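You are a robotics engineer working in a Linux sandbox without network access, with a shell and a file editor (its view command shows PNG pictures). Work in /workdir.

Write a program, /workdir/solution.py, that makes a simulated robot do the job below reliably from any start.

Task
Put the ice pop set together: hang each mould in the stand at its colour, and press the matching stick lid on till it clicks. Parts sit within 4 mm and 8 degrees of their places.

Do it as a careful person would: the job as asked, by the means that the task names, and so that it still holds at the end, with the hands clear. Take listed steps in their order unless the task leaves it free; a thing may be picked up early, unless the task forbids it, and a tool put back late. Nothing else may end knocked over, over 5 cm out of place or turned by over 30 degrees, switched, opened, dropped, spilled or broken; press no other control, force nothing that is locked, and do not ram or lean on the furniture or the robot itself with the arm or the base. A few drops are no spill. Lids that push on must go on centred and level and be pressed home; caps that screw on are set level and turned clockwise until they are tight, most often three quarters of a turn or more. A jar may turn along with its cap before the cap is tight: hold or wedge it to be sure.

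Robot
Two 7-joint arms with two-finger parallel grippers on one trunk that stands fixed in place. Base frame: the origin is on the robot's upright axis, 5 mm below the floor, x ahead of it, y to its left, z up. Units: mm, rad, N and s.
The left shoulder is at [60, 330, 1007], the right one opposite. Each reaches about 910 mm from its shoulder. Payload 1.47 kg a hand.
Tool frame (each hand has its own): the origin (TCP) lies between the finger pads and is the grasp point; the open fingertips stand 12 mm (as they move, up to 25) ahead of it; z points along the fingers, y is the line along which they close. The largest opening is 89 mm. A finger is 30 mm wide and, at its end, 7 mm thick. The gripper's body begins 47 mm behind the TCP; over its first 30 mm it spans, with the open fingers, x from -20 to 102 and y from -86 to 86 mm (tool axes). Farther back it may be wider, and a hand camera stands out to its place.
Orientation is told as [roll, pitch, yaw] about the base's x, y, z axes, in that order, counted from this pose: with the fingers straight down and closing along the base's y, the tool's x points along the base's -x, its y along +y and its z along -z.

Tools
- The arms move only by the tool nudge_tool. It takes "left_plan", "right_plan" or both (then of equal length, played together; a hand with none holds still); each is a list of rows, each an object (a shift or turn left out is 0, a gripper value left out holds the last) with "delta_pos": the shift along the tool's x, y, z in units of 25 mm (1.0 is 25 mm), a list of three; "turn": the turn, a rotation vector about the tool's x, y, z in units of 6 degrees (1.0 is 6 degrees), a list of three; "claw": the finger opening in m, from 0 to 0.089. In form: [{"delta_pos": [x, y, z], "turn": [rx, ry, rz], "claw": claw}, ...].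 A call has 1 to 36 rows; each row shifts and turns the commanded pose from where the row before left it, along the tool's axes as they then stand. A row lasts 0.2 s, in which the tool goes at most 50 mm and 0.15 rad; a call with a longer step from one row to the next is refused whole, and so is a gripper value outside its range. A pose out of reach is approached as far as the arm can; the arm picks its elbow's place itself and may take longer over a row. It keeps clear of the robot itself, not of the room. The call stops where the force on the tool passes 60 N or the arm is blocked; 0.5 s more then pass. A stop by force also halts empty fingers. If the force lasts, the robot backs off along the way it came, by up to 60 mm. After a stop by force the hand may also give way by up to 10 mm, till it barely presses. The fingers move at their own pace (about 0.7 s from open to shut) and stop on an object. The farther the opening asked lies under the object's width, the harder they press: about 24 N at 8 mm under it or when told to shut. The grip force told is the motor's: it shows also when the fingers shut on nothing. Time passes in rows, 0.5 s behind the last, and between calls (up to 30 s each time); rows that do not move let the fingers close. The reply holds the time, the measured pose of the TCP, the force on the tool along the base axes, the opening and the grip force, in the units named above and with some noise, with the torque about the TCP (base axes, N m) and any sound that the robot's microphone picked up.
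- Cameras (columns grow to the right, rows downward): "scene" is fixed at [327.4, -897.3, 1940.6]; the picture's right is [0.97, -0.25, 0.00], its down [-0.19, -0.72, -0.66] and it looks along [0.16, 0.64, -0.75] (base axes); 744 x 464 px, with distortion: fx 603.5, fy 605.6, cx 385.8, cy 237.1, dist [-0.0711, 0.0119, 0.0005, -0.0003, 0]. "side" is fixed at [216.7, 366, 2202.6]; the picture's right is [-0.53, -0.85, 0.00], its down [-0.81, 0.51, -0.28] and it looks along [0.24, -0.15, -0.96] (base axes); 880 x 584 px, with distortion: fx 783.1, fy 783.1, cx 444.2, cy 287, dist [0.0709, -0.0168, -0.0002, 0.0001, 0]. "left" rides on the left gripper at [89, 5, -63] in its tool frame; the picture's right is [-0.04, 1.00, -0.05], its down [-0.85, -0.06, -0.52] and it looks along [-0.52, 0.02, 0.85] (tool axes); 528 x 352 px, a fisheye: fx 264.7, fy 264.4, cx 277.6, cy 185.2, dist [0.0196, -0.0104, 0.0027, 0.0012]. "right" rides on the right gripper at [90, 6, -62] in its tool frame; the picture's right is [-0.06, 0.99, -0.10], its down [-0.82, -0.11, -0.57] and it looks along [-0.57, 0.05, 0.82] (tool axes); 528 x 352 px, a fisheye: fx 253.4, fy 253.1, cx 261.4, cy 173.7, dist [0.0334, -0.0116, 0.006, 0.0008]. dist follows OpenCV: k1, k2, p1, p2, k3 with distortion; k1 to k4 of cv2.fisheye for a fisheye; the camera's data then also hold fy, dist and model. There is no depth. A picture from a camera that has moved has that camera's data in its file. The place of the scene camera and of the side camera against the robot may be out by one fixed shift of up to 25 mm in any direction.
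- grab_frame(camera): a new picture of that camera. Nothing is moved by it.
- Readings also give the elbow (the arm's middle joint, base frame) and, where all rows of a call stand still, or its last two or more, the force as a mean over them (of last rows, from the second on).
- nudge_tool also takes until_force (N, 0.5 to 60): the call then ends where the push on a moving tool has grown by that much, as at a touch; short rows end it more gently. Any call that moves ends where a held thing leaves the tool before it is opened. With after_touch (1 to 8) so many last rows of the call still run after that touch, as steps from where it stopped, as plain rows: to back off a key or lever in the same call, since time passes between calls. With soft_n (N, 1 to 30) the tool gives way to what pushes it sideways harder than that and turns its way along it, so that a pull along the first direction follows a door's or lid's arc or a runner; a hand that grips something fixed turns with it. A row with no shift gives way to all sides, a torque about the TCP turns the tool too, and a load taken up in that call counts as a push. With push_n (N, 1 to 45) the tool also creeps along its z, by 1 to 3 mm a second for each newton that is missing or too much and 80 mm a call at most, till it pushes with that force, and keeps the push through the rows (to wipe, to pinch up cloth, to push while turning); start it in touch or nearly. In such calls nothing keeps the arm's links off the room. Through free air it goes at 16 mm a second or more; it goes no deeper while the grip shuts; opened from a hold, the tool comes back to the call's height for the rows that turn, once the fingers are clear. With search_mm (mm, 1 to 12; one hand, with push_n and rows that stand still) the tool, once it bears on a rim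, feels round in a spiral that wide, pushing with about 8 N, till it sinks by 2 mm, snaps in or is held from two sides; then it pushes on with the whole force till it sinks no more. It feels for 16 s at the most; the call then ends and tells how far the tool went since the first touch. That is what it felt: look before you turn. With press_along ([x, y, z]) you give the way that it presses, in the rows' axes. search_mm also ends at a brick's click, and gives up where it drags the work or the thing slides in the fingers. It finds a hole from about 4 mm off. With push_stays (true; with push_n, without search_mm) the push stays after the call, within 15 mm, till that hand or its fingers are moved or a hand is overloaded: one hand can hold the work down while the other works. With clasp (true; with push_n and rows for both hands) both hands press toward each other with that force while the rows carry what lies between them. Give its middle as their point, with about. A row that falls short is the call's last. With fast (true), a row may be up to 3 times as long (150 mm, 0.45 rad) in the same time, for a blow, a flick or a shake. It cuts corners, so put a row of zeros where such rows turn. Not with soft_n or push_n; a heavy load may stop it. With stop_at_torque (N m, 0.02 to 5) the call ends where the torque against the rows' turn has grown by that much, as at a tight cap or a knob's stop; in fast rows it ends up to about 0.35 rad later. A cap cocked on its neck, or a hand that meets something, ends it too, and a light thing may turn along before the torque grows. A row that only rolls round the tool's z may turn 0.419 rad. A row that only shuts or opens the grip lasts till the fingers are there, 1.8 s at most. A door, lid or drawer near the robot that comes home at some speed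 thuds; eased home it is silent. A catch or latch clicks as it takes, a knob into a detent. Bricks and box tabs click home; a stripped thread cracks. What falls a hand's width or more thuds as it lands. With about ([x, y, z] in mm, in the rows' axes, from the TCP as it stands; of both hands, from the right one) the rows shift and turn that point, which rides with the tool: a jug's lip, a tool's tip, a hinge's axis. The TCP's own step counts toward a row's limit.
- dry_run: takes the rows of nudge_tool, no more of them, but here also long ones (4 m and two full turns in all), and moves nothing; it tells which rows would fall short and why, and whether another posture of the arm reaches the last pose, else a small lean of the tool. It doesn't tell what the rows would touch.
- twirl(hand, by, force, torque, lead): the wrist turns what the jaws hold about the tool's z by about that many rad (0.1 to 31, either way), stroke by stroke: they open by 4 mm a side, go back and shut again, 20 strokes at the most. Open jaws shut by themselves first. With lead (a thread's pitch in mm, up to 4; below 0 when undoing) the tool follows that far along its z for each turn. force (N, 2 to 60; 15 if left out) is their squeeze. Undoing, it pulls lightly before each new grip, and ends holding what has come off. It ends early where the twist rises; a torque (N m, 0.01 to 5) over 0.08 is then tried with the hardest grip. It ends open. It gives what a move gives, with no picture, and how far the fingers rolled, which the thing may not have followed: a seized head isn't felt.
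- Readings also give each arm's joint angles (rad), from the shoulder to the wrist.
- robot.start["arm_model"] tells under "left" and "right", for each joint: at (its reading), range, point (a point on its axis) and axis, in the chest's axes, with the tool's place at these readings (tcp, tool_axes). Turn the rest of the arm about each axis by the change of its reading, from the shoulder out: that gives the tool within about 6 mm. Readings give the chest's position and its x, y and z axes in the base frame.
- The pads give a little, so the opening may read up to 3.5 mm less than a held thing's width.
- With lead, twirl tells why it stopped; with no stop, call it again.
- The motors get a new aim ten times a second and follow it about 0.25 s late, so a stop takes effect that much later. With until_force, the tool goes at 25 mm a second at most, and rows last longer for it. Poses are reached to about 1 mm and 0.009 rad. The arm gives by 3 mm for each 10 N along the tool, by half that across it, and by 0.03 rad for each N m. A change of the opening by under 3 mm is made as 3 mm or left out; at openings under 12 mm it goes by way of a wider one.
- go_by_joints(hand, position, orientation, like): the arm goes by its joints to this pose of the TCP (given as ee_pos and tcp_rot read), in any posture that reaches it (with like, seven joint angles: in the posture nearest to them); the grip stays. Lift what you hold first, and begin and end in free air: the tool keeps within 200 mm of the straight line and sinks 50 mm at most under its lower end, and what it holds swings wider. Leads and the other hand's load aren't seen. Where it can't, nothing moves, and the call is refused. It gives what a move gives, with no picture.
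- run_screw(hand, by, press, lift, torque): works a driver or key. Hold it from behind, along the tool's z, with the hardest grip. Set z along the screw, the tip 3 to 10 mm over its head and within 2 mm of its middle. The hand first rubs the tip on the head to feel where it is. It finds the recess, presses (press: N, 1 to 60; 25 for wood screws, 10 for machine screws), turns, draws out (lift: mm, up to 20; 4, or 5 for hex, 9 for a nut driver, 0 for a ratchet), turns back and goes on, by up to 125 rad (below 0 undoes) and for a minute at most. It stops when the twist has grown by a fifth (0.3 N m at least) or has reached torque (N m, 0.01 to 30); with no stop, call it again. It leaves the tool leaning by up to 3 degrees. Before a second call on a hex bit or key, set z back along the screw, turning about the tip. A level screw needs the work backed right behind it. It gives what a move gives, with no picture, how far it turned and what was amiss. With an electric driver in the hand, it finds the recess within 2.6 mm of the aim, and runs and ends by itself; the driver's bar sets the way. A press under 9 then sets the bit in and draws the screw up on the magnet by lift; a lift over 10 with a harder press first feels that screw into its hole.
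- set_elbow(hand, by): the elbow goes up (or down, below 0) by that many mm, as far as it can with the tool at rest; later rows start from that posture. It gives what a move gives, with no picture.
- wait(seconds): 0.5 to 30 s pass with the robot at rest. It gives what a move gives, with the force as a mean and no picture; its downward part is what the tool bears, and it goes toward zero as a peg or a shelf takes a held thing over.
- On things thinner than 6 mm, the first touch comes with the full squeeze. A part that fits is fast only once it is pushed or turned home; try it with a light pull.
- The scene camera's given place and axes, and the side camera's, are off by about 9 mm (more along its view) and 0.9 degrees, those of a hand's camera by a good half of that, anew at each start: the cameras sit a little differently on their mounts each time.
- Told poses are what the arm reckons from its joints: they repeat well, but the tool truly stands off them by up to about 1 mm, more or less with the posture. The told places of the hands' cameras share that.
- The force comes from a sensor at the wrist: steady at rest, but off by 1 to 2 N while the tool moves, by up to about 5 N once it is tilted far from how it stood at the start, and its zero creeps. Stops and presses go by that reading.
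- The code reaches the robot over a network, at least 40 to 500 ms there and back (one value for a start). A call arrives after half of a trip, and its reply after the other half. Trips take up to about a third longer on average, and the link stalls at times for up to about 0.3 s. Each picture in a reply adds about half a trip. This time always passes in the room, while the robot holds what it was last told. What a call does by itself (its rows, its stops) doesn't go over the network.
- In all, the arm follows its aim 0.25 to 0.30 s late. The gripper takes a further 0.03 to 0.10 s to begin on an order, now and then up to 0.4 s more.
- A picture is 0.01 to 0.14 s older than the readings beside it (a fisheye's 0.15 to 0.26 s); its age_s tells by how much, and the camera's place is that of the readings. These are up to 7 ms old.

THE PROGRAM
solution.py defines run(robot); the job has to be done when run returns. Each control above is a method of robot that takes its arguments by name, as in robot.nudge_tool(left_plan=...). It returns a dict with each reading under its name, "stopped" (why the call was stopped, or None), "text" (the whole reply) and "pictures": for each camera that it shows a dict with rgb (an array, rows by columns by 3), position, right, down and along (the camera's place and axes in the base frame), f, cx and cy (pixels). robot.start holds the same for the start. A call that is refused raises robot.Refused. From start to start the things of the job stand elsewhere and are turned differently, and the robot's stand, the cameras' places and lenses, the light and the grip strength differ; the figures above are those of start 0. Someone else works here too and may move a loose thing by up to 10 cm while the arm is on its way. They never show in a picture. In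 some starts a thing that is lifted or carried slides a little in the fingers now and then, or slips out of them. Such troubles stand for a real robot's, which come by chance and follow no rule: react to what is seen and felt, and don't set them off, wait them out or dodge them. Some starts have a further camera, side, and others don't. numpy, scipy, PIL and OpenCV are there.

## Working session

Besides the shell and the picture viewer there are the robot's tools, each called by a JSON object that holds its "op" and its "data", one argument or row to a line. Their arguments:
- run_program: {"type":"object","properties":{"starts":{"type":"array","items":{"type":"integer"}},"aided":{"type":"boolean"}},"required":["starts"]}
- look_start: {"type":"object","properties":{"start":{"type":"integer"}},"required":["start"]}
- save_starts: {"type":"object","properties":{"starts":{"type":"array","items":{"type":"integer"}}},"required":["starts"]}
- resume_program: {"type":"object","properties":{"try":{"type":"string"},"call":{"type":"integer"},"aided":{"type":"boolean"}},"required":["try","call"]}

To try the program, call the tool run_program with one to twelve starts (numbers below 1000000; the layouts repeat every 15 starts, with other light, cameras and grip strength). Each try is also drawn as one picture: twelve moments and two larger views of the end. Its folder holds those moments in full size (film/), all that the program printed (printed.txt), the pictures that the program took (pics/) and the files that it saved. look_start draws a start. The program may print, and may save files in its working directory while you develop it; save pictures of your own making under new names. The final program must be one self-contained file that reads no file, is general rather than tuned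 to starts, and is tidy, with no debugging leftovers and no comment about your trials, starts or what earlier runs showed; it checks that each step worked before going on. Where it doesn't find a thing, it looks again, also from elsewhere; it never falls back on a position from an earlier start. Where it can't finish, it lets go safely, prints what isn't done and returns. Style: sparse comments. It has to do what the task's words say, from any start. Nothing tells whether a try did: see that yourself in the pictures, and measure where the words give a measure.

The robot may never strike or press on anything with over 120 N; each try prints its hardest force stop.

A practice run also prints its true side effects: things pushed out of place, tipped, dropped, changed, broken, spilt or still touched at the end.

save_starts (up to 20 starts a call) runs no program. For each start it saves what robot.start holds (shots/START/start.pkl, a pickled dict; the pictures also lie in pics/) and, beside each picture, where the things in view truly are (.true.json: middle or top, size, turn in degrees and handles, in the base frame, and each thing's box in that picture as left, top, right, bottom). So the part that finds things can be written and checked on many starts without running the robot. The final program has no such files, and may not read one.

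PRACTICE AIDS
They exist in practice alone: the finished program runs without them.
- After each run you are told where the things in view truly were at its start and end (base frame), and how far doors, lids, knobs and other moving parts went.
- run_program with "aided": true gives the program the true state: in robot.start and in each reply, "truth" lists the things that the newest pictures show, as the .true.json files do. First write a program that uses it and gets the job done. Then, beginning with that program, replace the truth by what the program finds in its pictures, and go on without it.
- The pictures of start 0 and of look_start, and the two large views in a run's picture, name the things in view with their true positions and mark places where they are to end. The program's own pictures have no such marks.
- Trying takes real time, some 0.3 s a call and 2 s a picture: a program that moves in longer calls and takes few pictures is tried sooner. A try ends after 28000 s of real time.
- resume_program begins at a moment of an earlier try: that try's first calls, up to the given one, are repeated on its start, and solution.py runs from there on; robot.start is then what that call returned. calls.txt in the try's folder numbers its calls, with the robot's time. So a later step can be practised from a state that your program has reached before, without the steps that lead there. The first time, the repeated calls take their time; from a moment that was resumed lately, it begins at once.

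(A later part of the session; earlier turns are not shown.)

{"op": "run_program", "data": {
  "starts": [1005,1006,1007,1008,1009,1010,1011,1012]
}}

```text
start 1005: the program ran to its end; ended at 674 s after 377 calls; force stops 0; side effects: none; picture: runs/025_start1005/film.png
truly, at the start (base frame, mm): mould stand middle [734.0, 114.0, 783.0], turned -169.0 degrees; orange ice pop mould middle [569.0, 277.0, 788.0], turned -87.0 degrees; purple ice pop mould middle [686.0, 297.0, 788.0], turned -38.0 degrees; green ice pop mould middle [768.0, 397.0, 788.0], turned -97.0 degrees; pink ice pop mould middle [556.0, 460.0, 788.0], turned -166.0 degrees; orange stick lid middle [616.0, -204.0, 812.0], turned 88.0 degrees; purple stick lid middle [616.0, -147.0, 812.0], turned 90.0 degrees; green stick lid middle [603.0, -359.0, 760.0], turned -126.0 degrees; pink stick lid middle [616.0, -91.0, 812.0], turned 90.0 degrees; wooden lid rest middle [616.0, -175.0, 778.0], turned -90.0 degrees
truly, at the end (base frame, mm): mould stand middle [732.0, 112.0, 783.0], turned -169.0 degrees; orange ice pop mould middle [815.0, 127.0, 797.0], turned 11.0 degrees; purple ice pop mould middle [760.0, 117.0, 797.0], turned -169.0 degrees; green ice pop mould middle [705.0, 106.0, 797.0], turned -169.0 degrees; pink ice pop mould middle [650.0, 97.0, 797.0], turned -169.0 degrees; orange stick lid middle [815.0, 127.0, 834.0], turned -169.0 degrees; purple stick lid middle [760.0, 117.0, 834.0], turned -169.0 degrees; green stick lid middle [705.0, 106.0, 834.0], turned 10.0 degrees; pink stick lid middle [650.0, 97.0, 834.0], turned 11.0 degrees; mate tea box middle [484.0, 621.0, 810.0], turned 84.0 degrees
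All moulds hang in the stand with their lids on.

start 1006: the program ran to its end; ended at 774 s after 439 calls; force stops 0; side effects: none; picture: runs/025_start1006/film.png
truly, at the start (base frame, mm): mould stand middle [820.0, 161.0, 787.0], turned -33.0 degrees; orange ice pop mould middle [567.0, 241.0, 793.0], turned -9.0 degrees; purple ice pop mould middle [484.0, 408.0, 793.0], turned 166.0 degrees; green ice pop mould middle [639.0, 495.0, 793.0], turned 126.0 degrees; pink ice pop mould middle [699.0, 308.0, 793.0], turned -64.0 degrees; orange stick lid middle [597.0, -43.0, 817.0], turned 102.0 degrees; purple stick lid middle [626.0, 40.0, 772.0], turned 99.0 degrees; green stick lid middle [674.0, -191.0, 765.0], turned 102.0 degrees; pink stick lid middle [609.0, -100.0, 817.0], turned -49.0 degrees
truly, at the end (base frame, mm): mould stand middle [827.0, 160.0, 787.0], turned -32.0 degrees; orange ice pop mould middle [755.0, 207.0, 801.0], turned -33.0 degrees; purple ice pop mould middle [802.0, 176.0, 801.0], turned 148.0 degrees; green ice pop mould middle [852.0, 144.0, 801.0], turned 148.0 degrees; pink ice pop mould middle [900.0, 113.0, 801.0], turned -32.0 degrees; orange stick lid middle [755.0, 207.0, 839.0], turned 148.0 degrees; purple stick lid middle [802.0, 176.0, 839.0], turned 149.0 degrees; green stick lid middle [852.0, 144.0, 839.0], turned 148.0 degrees; pink stick lid middle [900.0, 113.0, 839.0], turned 148.0 degrees
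All moulds hang in the stand with their lids on.

start 1007: the program ran to its end; ended at 872 s after 467 calls; force stops 0; side effects: none; picture: runs/025_start1007/film.png
truly, at the start (base frame, mm): mould stand middle [687.0, 62.0, 781.0], turned 172.0 degrees; orange ice pop mould middle [789.0, 322.0, 786.0], turned 79.0 degrees; purple ice pop mould middle [866.0, 184.0, 786.0], turned -118.0 degrees; green ice pop mould middle [637.0, 198.0, 786.0], turned 78.0 degrees; pink ice pop mould middle [712.0, 265.0, 786.0], turned -71.0 degrees; orange stick lid middle [545.0, -323.0, 810.0], turned 95.0 degrees; purple stick lid middle [606.0, -64.0, 758.0], turned -134.0 degrees; green stick lid middle [558.0, -211.0, 810.0], turned 109.0 degrees; pink stick lid middle [551.0, -267.0, 810.0], turned -97.0 degrees; wooden lid rest middle [555.0, -239.0, 776.0], turned -97.0 degrees; mate tea box middle [771.0, -199.0, 808.0], turned 160.0 degrees
truly, at the end (base frame, mm): mould stand middle [690.0, 63.0, 781.0], turned 173.0 degrees; orange ice pop mould middle [775.0, 53.0, 795.0], turned -7.0 degrees; purple ice pop mould middle [719.0, 60.0, 795.0], turned 173.0 degrees; green ice pop mould middle [662.0, 66.0, 795.0], turned -7.0 degrees; pink ice pop mould middle [606.0, 73.0, 795.0], turned 173.0 degrees; orange stick lid middle [775.0, 53.0, 832.0], turned 173.0 degrees; purple stick lid middle [719.0, 60.0, 832.0], turned 173.0 degrees; green stick lid middle [662.0, 66.0, 832.0], turned 173.0 degrees; pink stick lid middle [606.0, 73.0, 832.0], turned -8.0 degrees; cornmeal box middle [706.0, 517.0, 823.0], turned -19.0 degrees
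Setback: the orange mould slipped out of the left hand.
Setback: the purple mould slipped out of the left hand.
All moulds hang in the stand with their lids on.

start 1008: the program ran to its end; ended at 737 s after 377 calls; force stops 0; side effects: none; picture: runs/025_start1008/film.png
truly, at the start (base frame, mm): mould stand middle [663.0, 277.0, 782.0], turned -166.0 degrees; orange ice pop mould middle [485.0, 292.0, 787.0], turned 35.0 degrees; purple ice pop mould middle [666.0, 405.0, 787.0], turned -137.0 degrees; green ice pop mould middle [531.0, 534.0, 787.0], turned -5.0 degrees; pink ice pop mould middle [482.0, 449.0, 787.0], turned -98.0 degrees; orange stick lid middle [714.0, -143.0, 760.0], turned -70.0 degrees; purple stick lid middle [677.0, 78.0, 760.0], turned 24.0 degrees; green stick lid middle [790.0, -199.0, 760.0], turned 24.0 degrees; pink stick lid middle [655.0, -54.0, 760.0], turned -116.0 degrees
truly, at the end (base frame, mm): mould stand middle [667.0, 275.0, 782.0], turned -166.0 degrees; orange ice pop mould middle [744.0, 294.0, 795.0], turned -166.0 degrees; purple ice pop mould middle [692.0, 282.0, 795.0], turned -166.0 degrees; green ice pop mould middle [642.0, 269.0, 795.0], turned -166.0 degrees; pink ice pop mould middle [589.0, 256.0, 795.0], turned -166.0 degrees; orange stick lid middle [744.0, 294.0, 829.0], turned -166.0 degrees; purple stick lid middle [692.0, 282.0, 829.0], turned -167.0 degrees; green stick lid middle [642.0, 269.0, 829.0], turned -167.0 degrees; pink stick lid middle [589.0, 256.0, 829.0], turned -166.0 degrees
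All moulds hang in the stand with their lids on.

start 1009: the program ran to its end; ended at 702 s after 414 calls; force stops 0; side effects: none; picture: runs/025_start1009/film.png
truly, at the start (base frame, mm): mould stand middle [701.0, 184.0, 779.0], turned -10.0 degrees; orange ice pop mould middle [847.0, 350.0, 784.0], turned -147.0 degrees; purple ice pop mould middle [603.0, 449.0, 784.0], turned -23.0 degrees; green ice pop mould middle [760.0, 351.0, 784.0], turned 48.0 degrees; pink ice pop mould middle [563.0, 309.0, 784.0], turned 138.0 degrees; orange stick lid middle [611.0, -61.0, 757.0], turned 155.0 degrees; purple stick lid middle [660.0, 114.0, 763.0], turned 135.0 degrees; green stick lid middle [791.0, -115.0, 763.0], turned -12.0 degrees; pink stick lid middle [683.0, -36.0, 807.0], turned 76.0 degrees; wooden lid rest middle [688.0, -63.0, 774.0], turned -81.0 degrees
truly, at the end (base frame, mm): mould stand middle [706.0, 181.0, 779.0], turned -10.0 degrees; orange ice pop mould middle [625.0, 194.0, 792.0], turned 169.0 degrees; purple ice pop mould middle [679.0, 185.0, 792.0], turned 170.0 degrees; green ice pop mould middle [732.0, 176.0, 792.0], turned -12.0 degrees; pink ice pop mould middle [785.0, 166.0, 792.0], turned 171.0 degrees; orange stick lid middle [625.0, 194.0, 828.0], turned 170.0 degrees; purple stick lid middle [679.0, 185.0, 828.0], turned 170.0 degrees; green stick lid middle [732.0, 176.0, 828.0], turned 170.0 degrees; pink stick lid middle [785.0, 166.0, 828.0], turned 170.0 degrees
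All moulds hang in the stand with their lids on.

start 1010: the program ran to its end; ended at 633 s after 358 calls; force stops 0; side effects: none; picture: runs/025_start1010/film.png
truly, at the start (base frame, mm): mould stand middle [737.0, -192.0, 787.0], turned 130.0 degrees; orange ice pop mould middle [732.0, 117.0, 793.0], turned -100.0 degrees; purple ice pop mould middle [803.0, 313.0, 793.0], turned 22.0 degrees; green ice pop mould middle [590.0, 96.0, 793.0], turned -39.0 degrees; pink ice pop mould middle [674.0, 260.0, 793.0], turned -64.0 degrees; orange stick lid middle [519.0, -307.0, 816.0], turned -103.0 degrees; purple stick lid middle [544.0, -131.0, 764.0], turned -39.0 degrees; green stick lid middle [501.0, -360.0, 816.0], turned -107.0 degrees; pink stick lid middle [538.0, -255.0, 816.0], turned -115.0 degrees; wooden lid rest middle [529.0, -281.0, 782.0], turned -109.0 degrees; peach tin middle [662.0, -361.0, 807.0], turned 126.0 degrees
truly, at the end (base frame, mm): mould stand middle [738.0, -193.0, 787.0], turned 130.0 degrees; orange ice pop mould middle [793.0, -257.0, 801.0], turned 130.0 degrees; purple ice pop mould middle [757.0, -214.0, 801.0], turned -49.0 degrees; green ice pop mould middle [721.0, -172.0, 801.0], turned -50.0 degrees; pink ice pop mould middle [685.0, -129.0, 801.0], turned -50.0 degrees; orange stick lid middle [793.0, -257.0, 837.0], turned -50.0 degrees; purple stick lid middle [757.0, -214.0, 837.0], turned 129.0 degrees; green stick lid middle [721.0, -172.0, 837.0], turned -50.0 degrees; pink stick lid middle [685.0, -129.0, 837.0], turned -49.0 degrees
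All moulds hang in the stand with their lids on.

start 1011: the program ran to its end; ended at 734 s after 374 calls; force stops 0; side effects: none; picture: runs/025_start1011/film.png
truly, at the start (base frame, mm): mould stand middle [623.0, 19.0, 766.0], turned 90.0 degrees; orange ice pop mould middle [721.0, 176.0, 771.0], turned 95.0 degrees; purple ice pop mould middle [702.0, 288.0, 771.0], turned 12.0 degrees; green ice pop mould middle [836.0, 254.0, 771.0], turned 132.0 degrees; pink ice pop mould middle [553.0, 197.0, 771.0], turned -92.0 degrees; orange stick lid middle [628.0, -269.0, 793.0], turned 93.0 degrees; purple stick lid middle [624.0, -322.0, 793.0], turned -102.0 degrees; green stick lid middle [588.0, -462.0, 744.0], turned -53.0 degrees; pink stick lid middle [631.0, -215.0, 793.0], turned -93.0 degrees
truly, at the end (base frame, mm): mould stand middle [624.0, 19.0, 766.0], turned 90.0 degrees; orange ice pop mould middle [624.0, -60.0, 779.0], turned 90.0 degrees; purple ice pop mould middle [625.0, -7.0, 779.0], turned 90.0 degrees; green ice pop mould middle [625.0, 45.0, 779.0], turned 90.0 degrees; pink ice pop mould middle [624.0, 99.0, 779.0], turned -90.0 degrees; orange stick lid middle [624.0, -60.0, 814.0], turned 90.0 degrees; purple stick lid middle [625.0, -7.0, 814.0], turned -90.0 degrees; green stick lid middle [625.0, 45.0, 814.0], turned -90.0 degrees; pink stick lid middle [624.0, 99.0, 814.0], turned -90.0 degrees
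All moulds hang in the stand with their lids on.

start 1012: the program ran to its end; ended at 664 s after 407 calls; force stops 0; side effects: none; picture: runs/025_start1012/film.png
truly, at the start (base frame, mm): mould stand middle [725.0, 39.0, 786.0], turned 160.0 degrees; orange ice pop mould middle [616.0, 317.0, 791.0], turned -92.0 degrees; purple ice pop mould middle [531.0, 322.0, 791.0], turned 171.0 degrees; green ice pop mould middle [762.0, 261.0, 791.0], turned -110.0 degrees; pink ice pop mould middle [645.0, 415.0, 791.0], turned -161.0 degrees; orange stick lid middle [711.0, -239.0, 770.0], turned 98.0 degrees; purple stick lid middle [648.0, -142.0, 815.0], turned 84.0 degrees; green stick lid middle [679.0, -349.0, 761.0], turned 51.0 degrees; pink stick lid middle [638.0, -84.0, 815.0], turned 84.0 degrees; wooden lid rest middle [653.0, -171.0, 780.0], turned -80.0 degrees
truly, at the end (base frame, mm): mould stand middle [726.0, 39.0, 786.0], turned 160.0 degrees; orange ice pop mould middle [809.0, 11.0, 799.0], turned -20.0 degrees; purple ice pop mould middle [753.0, 30.0, 799.0], turned 160.0 degrees; green ice pop mould middle [699.0, 50.0, 799.0], turned 160.0 degrees; pink ice pop mould middle [643.0, 70.0, 799.0], turned 161.0 degrees; orange stick lid middle [809.0, 11.0, 838.0], turned 160.0 degrees; purple stick lid middle [753.0, 30.0, 838.0], turned 160.0 degrees; green stick lid middle [699.0, 50.0, 838.0], turned 161.0 degrees; pink stick lid middle [643.0, 70.0, 838.0], turned -20.0 degrees; peach tin middle [716.0, 594.0, 804.0], turned 146.0 degrees
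All moulds hang in the stand with their lids on.
```

{"op": "run_program", "data": {
  "starts": [1013,1014,1015,1016,1017,1018,1019]
}}

```text
start 1013: the program ran to its end; ended at 673 s after 413 calls; force stops 0; side effects: none; picture: runs/026_start1013/film.png
truly, at the start (base frame, mm): mould stand middle [816.0, 188.0, 768.0], turned -79.0 degrees; orange ice pop mould middle [556.0, 591.0, 773.0], turned -28.0 degrees; purple ice pop mould middle [607.0, 393.0, 773.0], turned -98.0 degrees; green ice pop mould middle [661.0, 282.0, 773.0], turned 32.0 degrees; pink ice pop mould middle [701.0, 195.0, 773.0], turned 110.0 degrees; orange stick lid middle [698.0, -43.0, 797.0], turned 119.0 degrees; purple stick lid middle [598.0, 48.0, 753.0], turned 125.0 degrees; green stick lid middle [714.0, -214.0, 745.0], turned -126.0 degrees; pink stick lid middle [671.0, 6.0, 797.0], turned 125.0 degrees; wooden lid rest middle [684.0, -19.0, 763.0], turned -61.0 degrees; returnable bottle middle [707.0, 538.0, 869.0], turned 161.0 degrees
truly, at the end (base frame, mm): mould stand middle [818.0, 187.0, 768.0], turned -79.0 degrees; orange ice pop mould middle [803.0, 270.0, 782.0], turned -80.0 degrees; purple ice pop mould middle [814.0, 214.0, 782.0], turned -79.0 degrees; green ice pop mould middle [824.0, 160.0, 782.0], turned 100.0 degrees; pink ice pop mould middle [835.0, 103.0, 782.0], turned 100.0 degrees; orange stick lid middle [803.0, 270.0, 819.0], turned 100.0 degrees; purple stick lid middle [814.0, 214.0, 819.0], turned -79.0 degrees; green stick lid middle [824.0, 160.0, 819.0], turned -82.0 degrees; pink stick lid middle [835.0, 103.0, 819.0], turned 101.0 degrees; returnable bottle middle [707.0, 538.0, 869.0], turned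 161.0 degrees
All moulds hang in the stand with their lids on.

start 1014: the program ran to its end; ended at 1279 s after 808 calls; force stops 0; side effects: pop mould purple on the floor; picture: runs/026_start1014/film.png
truly, at the start (base frame, mm): mould stand middle [698.0, -13.0, 775.0], turned 33.0 degrees; orange ice pop mould middle [765.0, 333.0, 780.0], turned 171.0 degrees; purple ice pop mould middle [647.0, 322.0, 780.0], turned -46.0 degrees; green ice pop mould middle [714.0, 171.0, 780.0], turned -20.0 degrees; pink ice pop mould middle [736.0, 271.0, 780.0], turned -84.0 degrees; orange stick lid middle [633.0, -330.0, 802.0], turned 109.0 degrees; purple stick lid middle [633.0, -225.0, 802.0], turned 90.0 degrees; green stick lid middle [619.0, -456.0, 754.0], turned 31.0 degrees; pink stick lid middle [633.0, -278.0, 802.0], turned 87.0 degrees; milk caramel jar middle [508.0, -346.0, 800.0], turned -108.0 degrees
truly, at the end (base frame, mm): mould stand middle [698.0, -13.0, 775.0], turned 33.0 degrees; orange ice pop mould middle [632.0, -56.0, 788.0], turned -147.0 degrees; purple ice pop mould middle [315.0, 801.0, 14.0], turned -71.0 degrees; green ice pop mould middle [720.0, 1.0, 788.0], turned -146.0 degrees; pink ice pop mould middle [765.0, 30.0, 788.0], turned -146.0 degrees; orange stick lid middle [632.0, -56.0, 822.0], turned 33.0 degrees; purple stick lid middle [633.0, -225.0, 802.0], turned 90.0 degrees; green stick lid middle [720.0, 1.0, 822.0], turned -147.0 degrees; pink stick lid middle [765.0, 30.0, 822.0], turned 35.0 degrees; milk caramel jar middle [508.0, -346.0, 800.0], turned -108.0 degrees
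Setback: the purple mould slipped out of the left hand.
Setback: the purple mould is nowhere to be seen.
Setback: the purple mould is nowhere to be seen.
Setback: the purple mould is nowhere to be seen.
Setback: the purple mould is nowhere to be seen.
Setback: the purple mould is nowhere to be seen.
Not done: purple mould, purple lid.

start 1015: the program ran to its end; ended at 702 s after 386 calls; force stops 0; side effects: none; picture: runs/026_start1015/film.png
truly, at the start (base frame, mm): mould stand middle [751.0, -187.0, 769.0], turned 71.0 degrees; orange ice pop mould middle [609.0, 154.0, 774.0], turned -112.0 degrees; purple ice pop mould middle [659.0, 67.0, 774.0], turned 172.0 degrees; green ice pop mould middle [788.0, 67.0, 774.0], turned -178.0 degrees; pink ice pop mould middle [723.0, 229.0, 774.0], turned 43.0 degrees; orange stick lid middle [581.0, -142.0, 796.0], turned -68.0 degrees; purple stick lid middle [584.0, -196.0, 796.0], turned 92.0 degrees; green stick lid middle [588.0, -390.0, 746.0], turned 111.0 degrees; pink stick lid middle [587.0, -250.0, 796.0], turned 101.0 degrees; wooden lid rest middle [585.0, -223.0, 764.0], turned -87.0 degrees; milk caramel jar middle [515.0, -569.0, 792.0], turned 158.0 degrees
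truly, at the end (base frame, mm): mould stand middle [755.0, -188.0, 769.0], turned 71.0 degrees; orange ice pop mould middle [730.0, -264.0, 782.0], turned -108.0 degrees; purple ice pop mould middle [747.0, -213.0, 782.0], turned 71.0 degrees; green ice pop mould middle [763.0, -162.0, 782.0], turned -110.0 degrees; pink ice pop mould middle [781.0, -111.0, 782.0], turned 72.0 degrees; orange stick lid middle [730.0, -264.0, 817.0], turned -109.0 degrees; purple stick lid middle [747.0, -213.0, 817.0], turned 71.0 degrees; green stick lid middle [763.0, -162.0, 817.0], turned -109.0 degrees; pink stick lid middle [781.0, -111.0, 817.0], turned 71.0 degrees; milk caramel jar middle [515.0, -569.0, 792.0], turned 158.0 degrees
All moulds hang in the stand with their lids on.

start 1016: the program ran to its end; ended at 650 s after 370 calls; force stops 0; side effects: none; picture: runs/026_start1016/film.png
truly, at the start (base frame, mm): mould stand middle [779.0, 52.0, 784.0], turned 6.0 degrees; orange ice pop mould middle [687.0, 382.0, 789.0], turned -162.0 degrees; purple ice pop mould middle [753.0, 258.0, 789.0], turned -147.0 degrees; green ice pop mould middle [589.0, 304.0, 789.0], turned 131.0 degrees; pink ice pop mould middle [600.0, 102.0, 789.0], turned -14.0 degrees; orange stick lid middle [614.0, -105.0, 813.0], turned 115.0 degrees; purple stick lid middle [632.0, -220.0, 813.0], turned 99.0 degrees; green stick lid middle [695.0, -273.0, 767.0], turned 4.0 degrees; pink stick lid middle [623.0, -163.0, 813.0], turned 126.0 degrees
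truly, at the end (base frame, mm): mould stand middle [779.0, 52.0, 784.0], turned 7.0 degrees; orange ice pop mould middle [693.0, 42.0, 797.0], turned 6.0 degrees; purple ice pop mould middle [750.0, 49.0, 797.0], turned -173.0 degrees; green ice pop mould middle [808.0, 55.0, 797.0], turned -173.0 degrees; pink ice pop mould middle [865.0, 61.0, 797.0], turned 7.0 degrees; orange stick lid middle [693.0, 42.0, 836.0], turned 7.0 degrees; purple stick lid middle [750.0, 49.0, 836.0], turned 7.0 degrees; green stick lid middle [808.0, 55.0, 836.0], turned -174.0 degrees; pink stick lid middle [865.0, 61.0, 836.0], turned -174.0 degrees
All moulds hang in the stand with their lids on.

start 1017: the program ran to its end; ended at 673 s after 377 calls; force stops 0; side effects: none; picture: runs/026_start1017/film.png
truly, at the start (base frame, mm): mould stand middle [763.0, 223.0, 774.0], turned -170.0 degrees; orange ice pop mould middle [613.0, 536.0, 779.0], turned -147.0 degrees; purple ice pop mould middle [558.0, 447.0, 779.0], turned -85.0 degrees; green ice pop mould middle [711.0, 440.0, 779.0], turned -135.0 degrees; pink ice pop mould middle [550.0, 173.0, 779.0], turned 176.0 degrees; orange stick lid middle [714.0, -144.0, 804.0], turned 98.0 degrees; purple stick lid middle [749.0, 41.0, 749.0], turned -32.0 degrees; green stick lid middle [716.0, -203.0, 804.0], turned 93.0 degrees; pink stick lid middle [711.0, -85.0, 804.0], turned 101.0 degrees; returnable bottle middle [457.0, 665.0, 873.0], turned -22.0 degrees; long-life milk carton middle [745.0, -338.0, 834.0], turned 128.0 degrees
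truly, at the end (base frame, mm): mould stand middle [768.0, 224.0, 774.0], turned -170.0 degrees; orange ice pop mould middle [856.0, 241.0, 788.0], turned -170.0 degrees; purple ice pop mould middle [797.0, 229.0, 788.0], turned -169.0 degrees; green ice pop mould middle [739.0, 219.0, 788.0], turned -170.0 degrees; pink ice pop mould middle [681.0, 209.0, 788.0], turned -170.0 degrees; orange stick lid middle [856.0, 241.0, 827.0], turned -170.0 degrees; purple stick lid middle [797.0, 229.0, 827.0], turned -170.0 degrees; green stick lid middle [739.0, 219.0, 827.0], turned 10.0 degrees; pink stick lid middle [681.0, 209.0, 827.0], turned 11.0 degrees; returnable bottle middle [457.0, 665.0, 873.0], turned -22.0 degrees
All moulds hang in the stand with their lids on.

start 1018: the program ran to its end; ended at 676 s after 378 calls; force stops 0; side effects: none; picture: runs/026_start1018/film.png
truly, at the start (base frame, mm): mould stand middle [691.0, -149.0, 773.0], turned -110.0 degrees; orange ice pop mould middle [595.0, 151.0, 778.0], turned -129.0 degrees; purple ice pop mould middle [838.0, -1.0, 778.0], turned 10.0 degrees; green ice pop mould middle [756.0, 266.0, 778.0], turned -139.0 degrees; pink ice pop mould middle [730.0, 364.0, 778.0], turned -6.0 degrees; orange stick lid middle [552.0, -154.0, 801.0], turned 99.0 degrees; purple stick lid middle [558.0, -100.0, 801.0], turned 101.0 degrees; green stick lid middle [510.0, -355.0, 750.0], turned 153.0 degrees; pink stick lid middle [546.0, -209.0, 801.0], turned -96.0 degrees; wooden lid rest middle [549.0, -182.0, 768.0], turned -96.0 degrees; pepper seedling middle [750.0, 107.0, 798.0], turned -48.0 degrees
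truly, at the end (base frame, mm): mould stand middle [693.0, -148.0, 773.0], turned -110.0 degrees; orange ice pop mould middle [721.0, -71.0, 786.0], turned -109.0 degrees; purple ice pop mould middle [703.0, -123.0, 786.0], turned 70.0 degrees; green ice pop mould middle [682.0, -174.0, 786.0], turned -111.0 degrees; pink ice pop mould middle [664.0, -227.0, 786.0], turned -110.0 degrees; orange stick lid middle [721.0, -71.0, 822.0], turned 71.0 degrees; purple stick lid middle [703.0, -123.0, 822.0], turned 69.0 degrees; green stick lid middle [682.0, -174.0, 822.0], turned -110.0 degrees; pink stick lid middle [664.0, -227.0, 822.0], turned -111.0 degrees
All moulds hang in the stand with their lids on.

start 1019: the program ran to its end; ended at 723 s after 406 calls; force stops 0; side effects: none; picture: runs/026_start1019/film.png
truly, at the start (base frame, mm): mould stand middle [768.0, 155.0, 776.0], turned 101.0 degrees; orange ice pop mould middle [690.0, 339.0, 781.0], turned -57.0 degrees; purple ice pop mould middle [549.0, 342.0, 781.0], turned 14.0 degrees; green ice pop mould middle [577.0, 241.0, 781.0], turned -12.0 degrees; pink ice pop mould middle [767.0, 419.0, 781.0], turned -75.0 degrees; orange stick lid middle [581.0, -148.0, 755.0], turned -137.0 degrees; purple stick lid middle [631.0, 54.0, 755.0], turned -17.0 degrees; green stick lid middle [601.0, -241.0, 755.0], turned -137.0 degrees; pink stick lid middle [687.0, -90.0, 802.0], turned 93.0 degrees
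truly, at the end (base frame, mm): mould stand middle [773.0, 156.0, 776.0], turned 101.0 degrees; orange ice pop mould middle [787.0, 80.0, 788.0], turned -80.0 degrees; purple ice pop mould middle [778.0, 132.0, 788.0], turned 101.0 degrees; green ice pop mould middle [769.0, 182.0, 788.0], turned -79.0 degrees; pink ice pop mould middle [759.0, 233.0, 788.0], turned -80.0 degrees; orange stick lid middle [787.0, 80.0, 822.0], turned 100.0 degrees; purple stick lid middle [778.0, 132.0, 822.0], turned 100.0 degrees; green stick lid middle [769.0, 182.0, 822.0], turned 100.0 degrees; pink stick lid middle [759.0, 233.0, 822.0], turned 101.0 degrees
All moulds hang in the stand with their lids on.
```

View /workdir/runs/026_start1014/film.png

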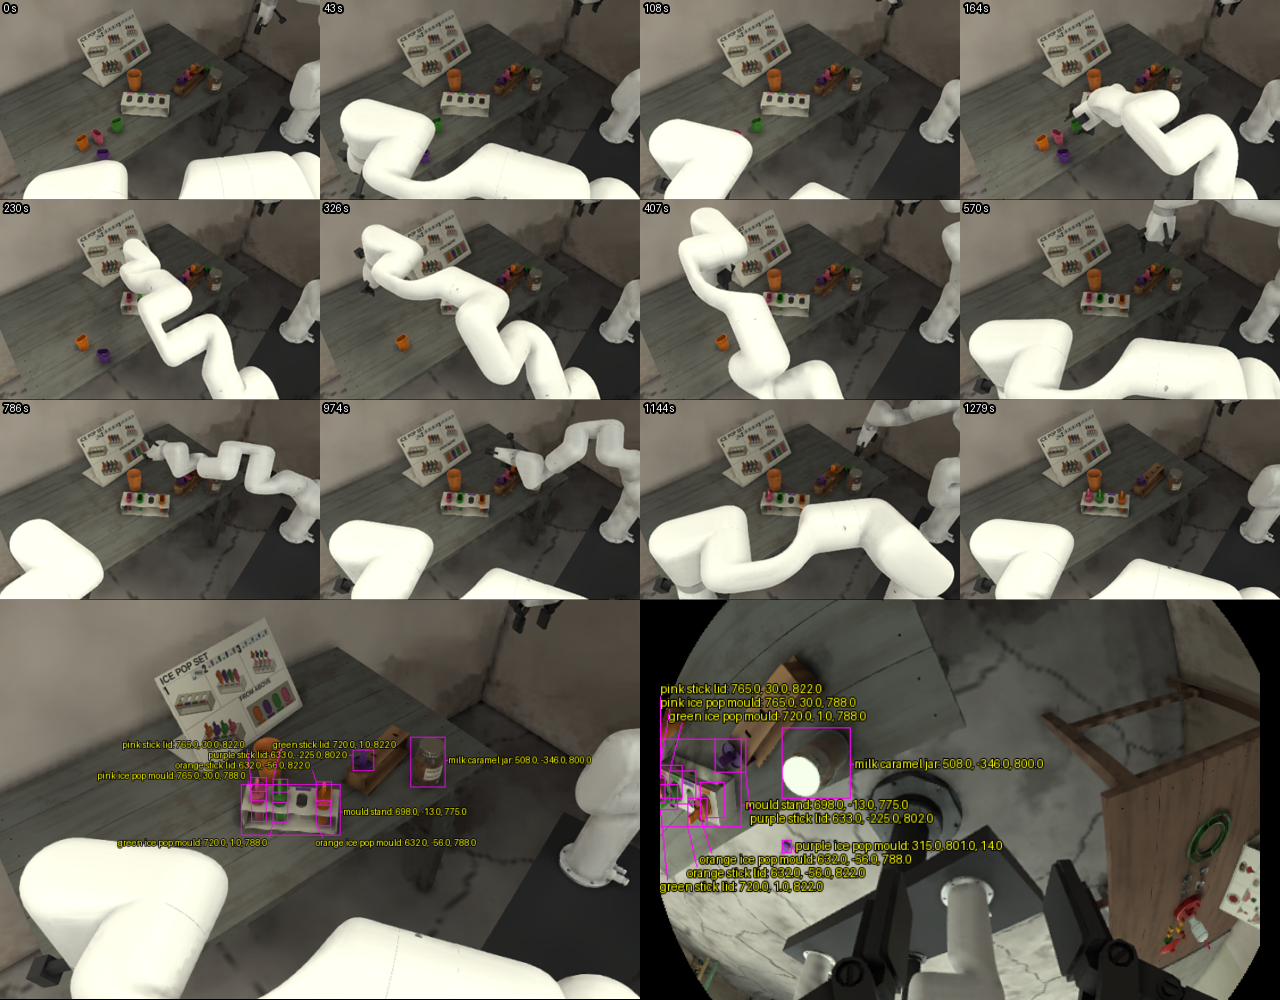

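```bash
cd /workdir && ls runs/026_start1014 runs/026_start1014/pics | head -20; ls runs/026_start1014/pics | wc -l; python3 - <<'E'
import glob,cv2,numpy as np
ims=[]
for r in sorted(glob.glob('runs/02[56]_*')):
    p=sorted(glob.glob(r+'/pics/*.png'))
    im=cv2.imread(p[-2]); im=cv2.resize(im[30:270,84:444],(360,240)); cv2.putText(im,r[-4:],(5,20),0,.7,(0,255,255),2); ims.append(im)
ims.append(0*ims[0])
cv2.imwrite('view/ends.png',np.vstack([np.hstack(ims[i:i+4]) for i in range(0,16,4)]))
E
```

```text
runs/026_start1014:
calls.txt
film
film.png
pics
printed.txt
solution.py

runs/026_start1014/pics:
000_left.json
000_left.png
000_right.json
000_right.png
000_scene.json
000_scene.png
000_side.json
000_side.png
001_left.json
001_left.png
002_right.json
470
```

View /workdir/view/ends.png

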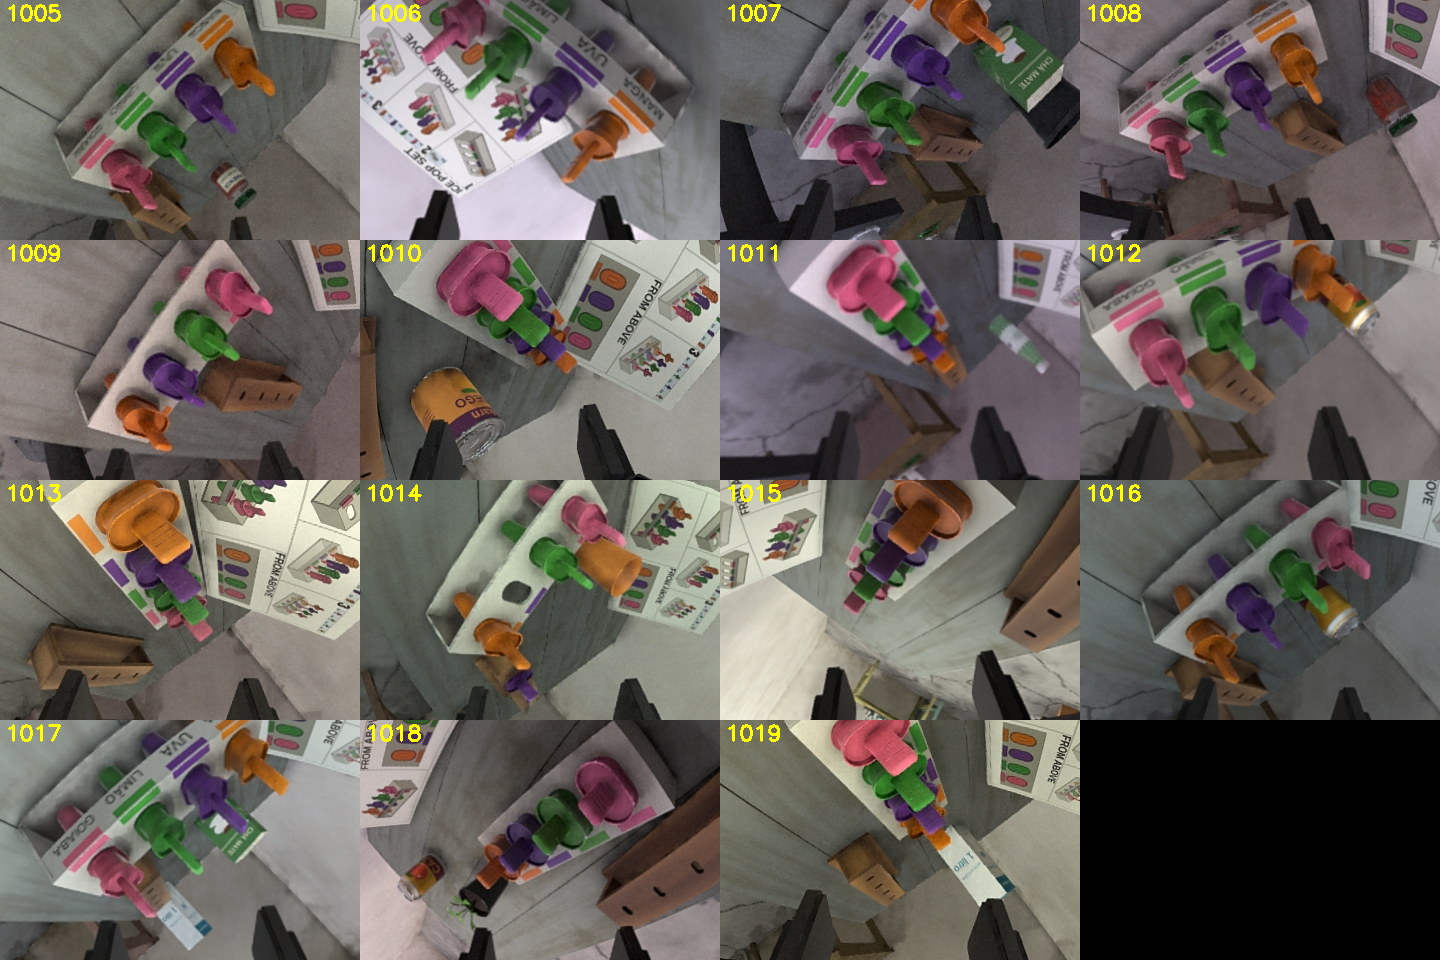

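```bash
cd /workdir && md5sum solution.py runs/025_start1005/solution.py runs/026_start1019/solution.py; tail -62 solution.py
```

```text
1d751d86cdb95784d0e2cc7138c2fa54  solution.py
1d751d86cdb95784d0e2cc7138c2fa54  runs/025_start1005/solution.py
1d751d86cdb95784d0e2cc7138c2fa54  runs/026_start1019/solution.py
                print(f"The {top} does not sit in its place.")
                self.placed.discard(top)
                self.setbacks[top] += ATTEMPTS if top is lid else 1

    def back_off(self):
        """Lifts empty hands straight up, since what has slipped out of one may stand right at its fingers."""
        rig = self.rig
        for hand in HANDS:
            way = straight(rig.tool(hand), self.planner.raised(hand, rig.tool(hand), self.sight.table + 210))
            spheres = rig.spheres(hand)
            room = apart(apply(way, spheres[:, :3]), spheres[:, 3], rig.body(OTHER[hand])).min()
            if hand not in rig.loads and len(way) > 2 and room > 5:
                with suppress(Trouble):
                    rig.follow(hand, way[-1:], pace=0.4)

    def free_hands(self):
        for put_down in (self.set_down_anywhere, self.set_down_anywhere, self.lay_down):
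            for hand in HANDS:
                if hand in self.rig.loads:
                    with suppress(Trouble):
                        put_down(hand)
                    self.back_off()

    def work(self):
        self.survey()
        for _ in range(len(self.parts) * ATTEMPTS):
            held = [load.part for load in self.rig.loads.values()]
            part = held[0] if held else self.next_part()
            try:
                if part:
                    if not held:
                        self.clear_place(part)
                    self.move(part)
                else:
                    self.review()
                    if not self.next_part():
                        return
            except Trouble as trouble:
                print(f"Setback: {trouble}.")
                self.back_off()
                if part:
                    self.setbacks[part] += 1
                if held:
                    self.free_hands()

    def finish(self):
        self.free_hands()
        for hand in sorted(HANDS, key=lambda hand: self.rig.tool(hand)[2, 3]):
            with suppress(Trouble):
                self.park(hand)
        left_over = [str(part) for part in self.parts if part not in self.placed]
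        print(f"Not done: {', '.join(left_over)}." if left_over else "All moulds hang in the stand with their lids on.")


def run(robot):
    job = Job(robot)
    try:
        job.work()
    except (Trouble, Impasse) as trouble:
        print(f"Cannot go on: {trouble}.")
    finally:
        job.finish()
```

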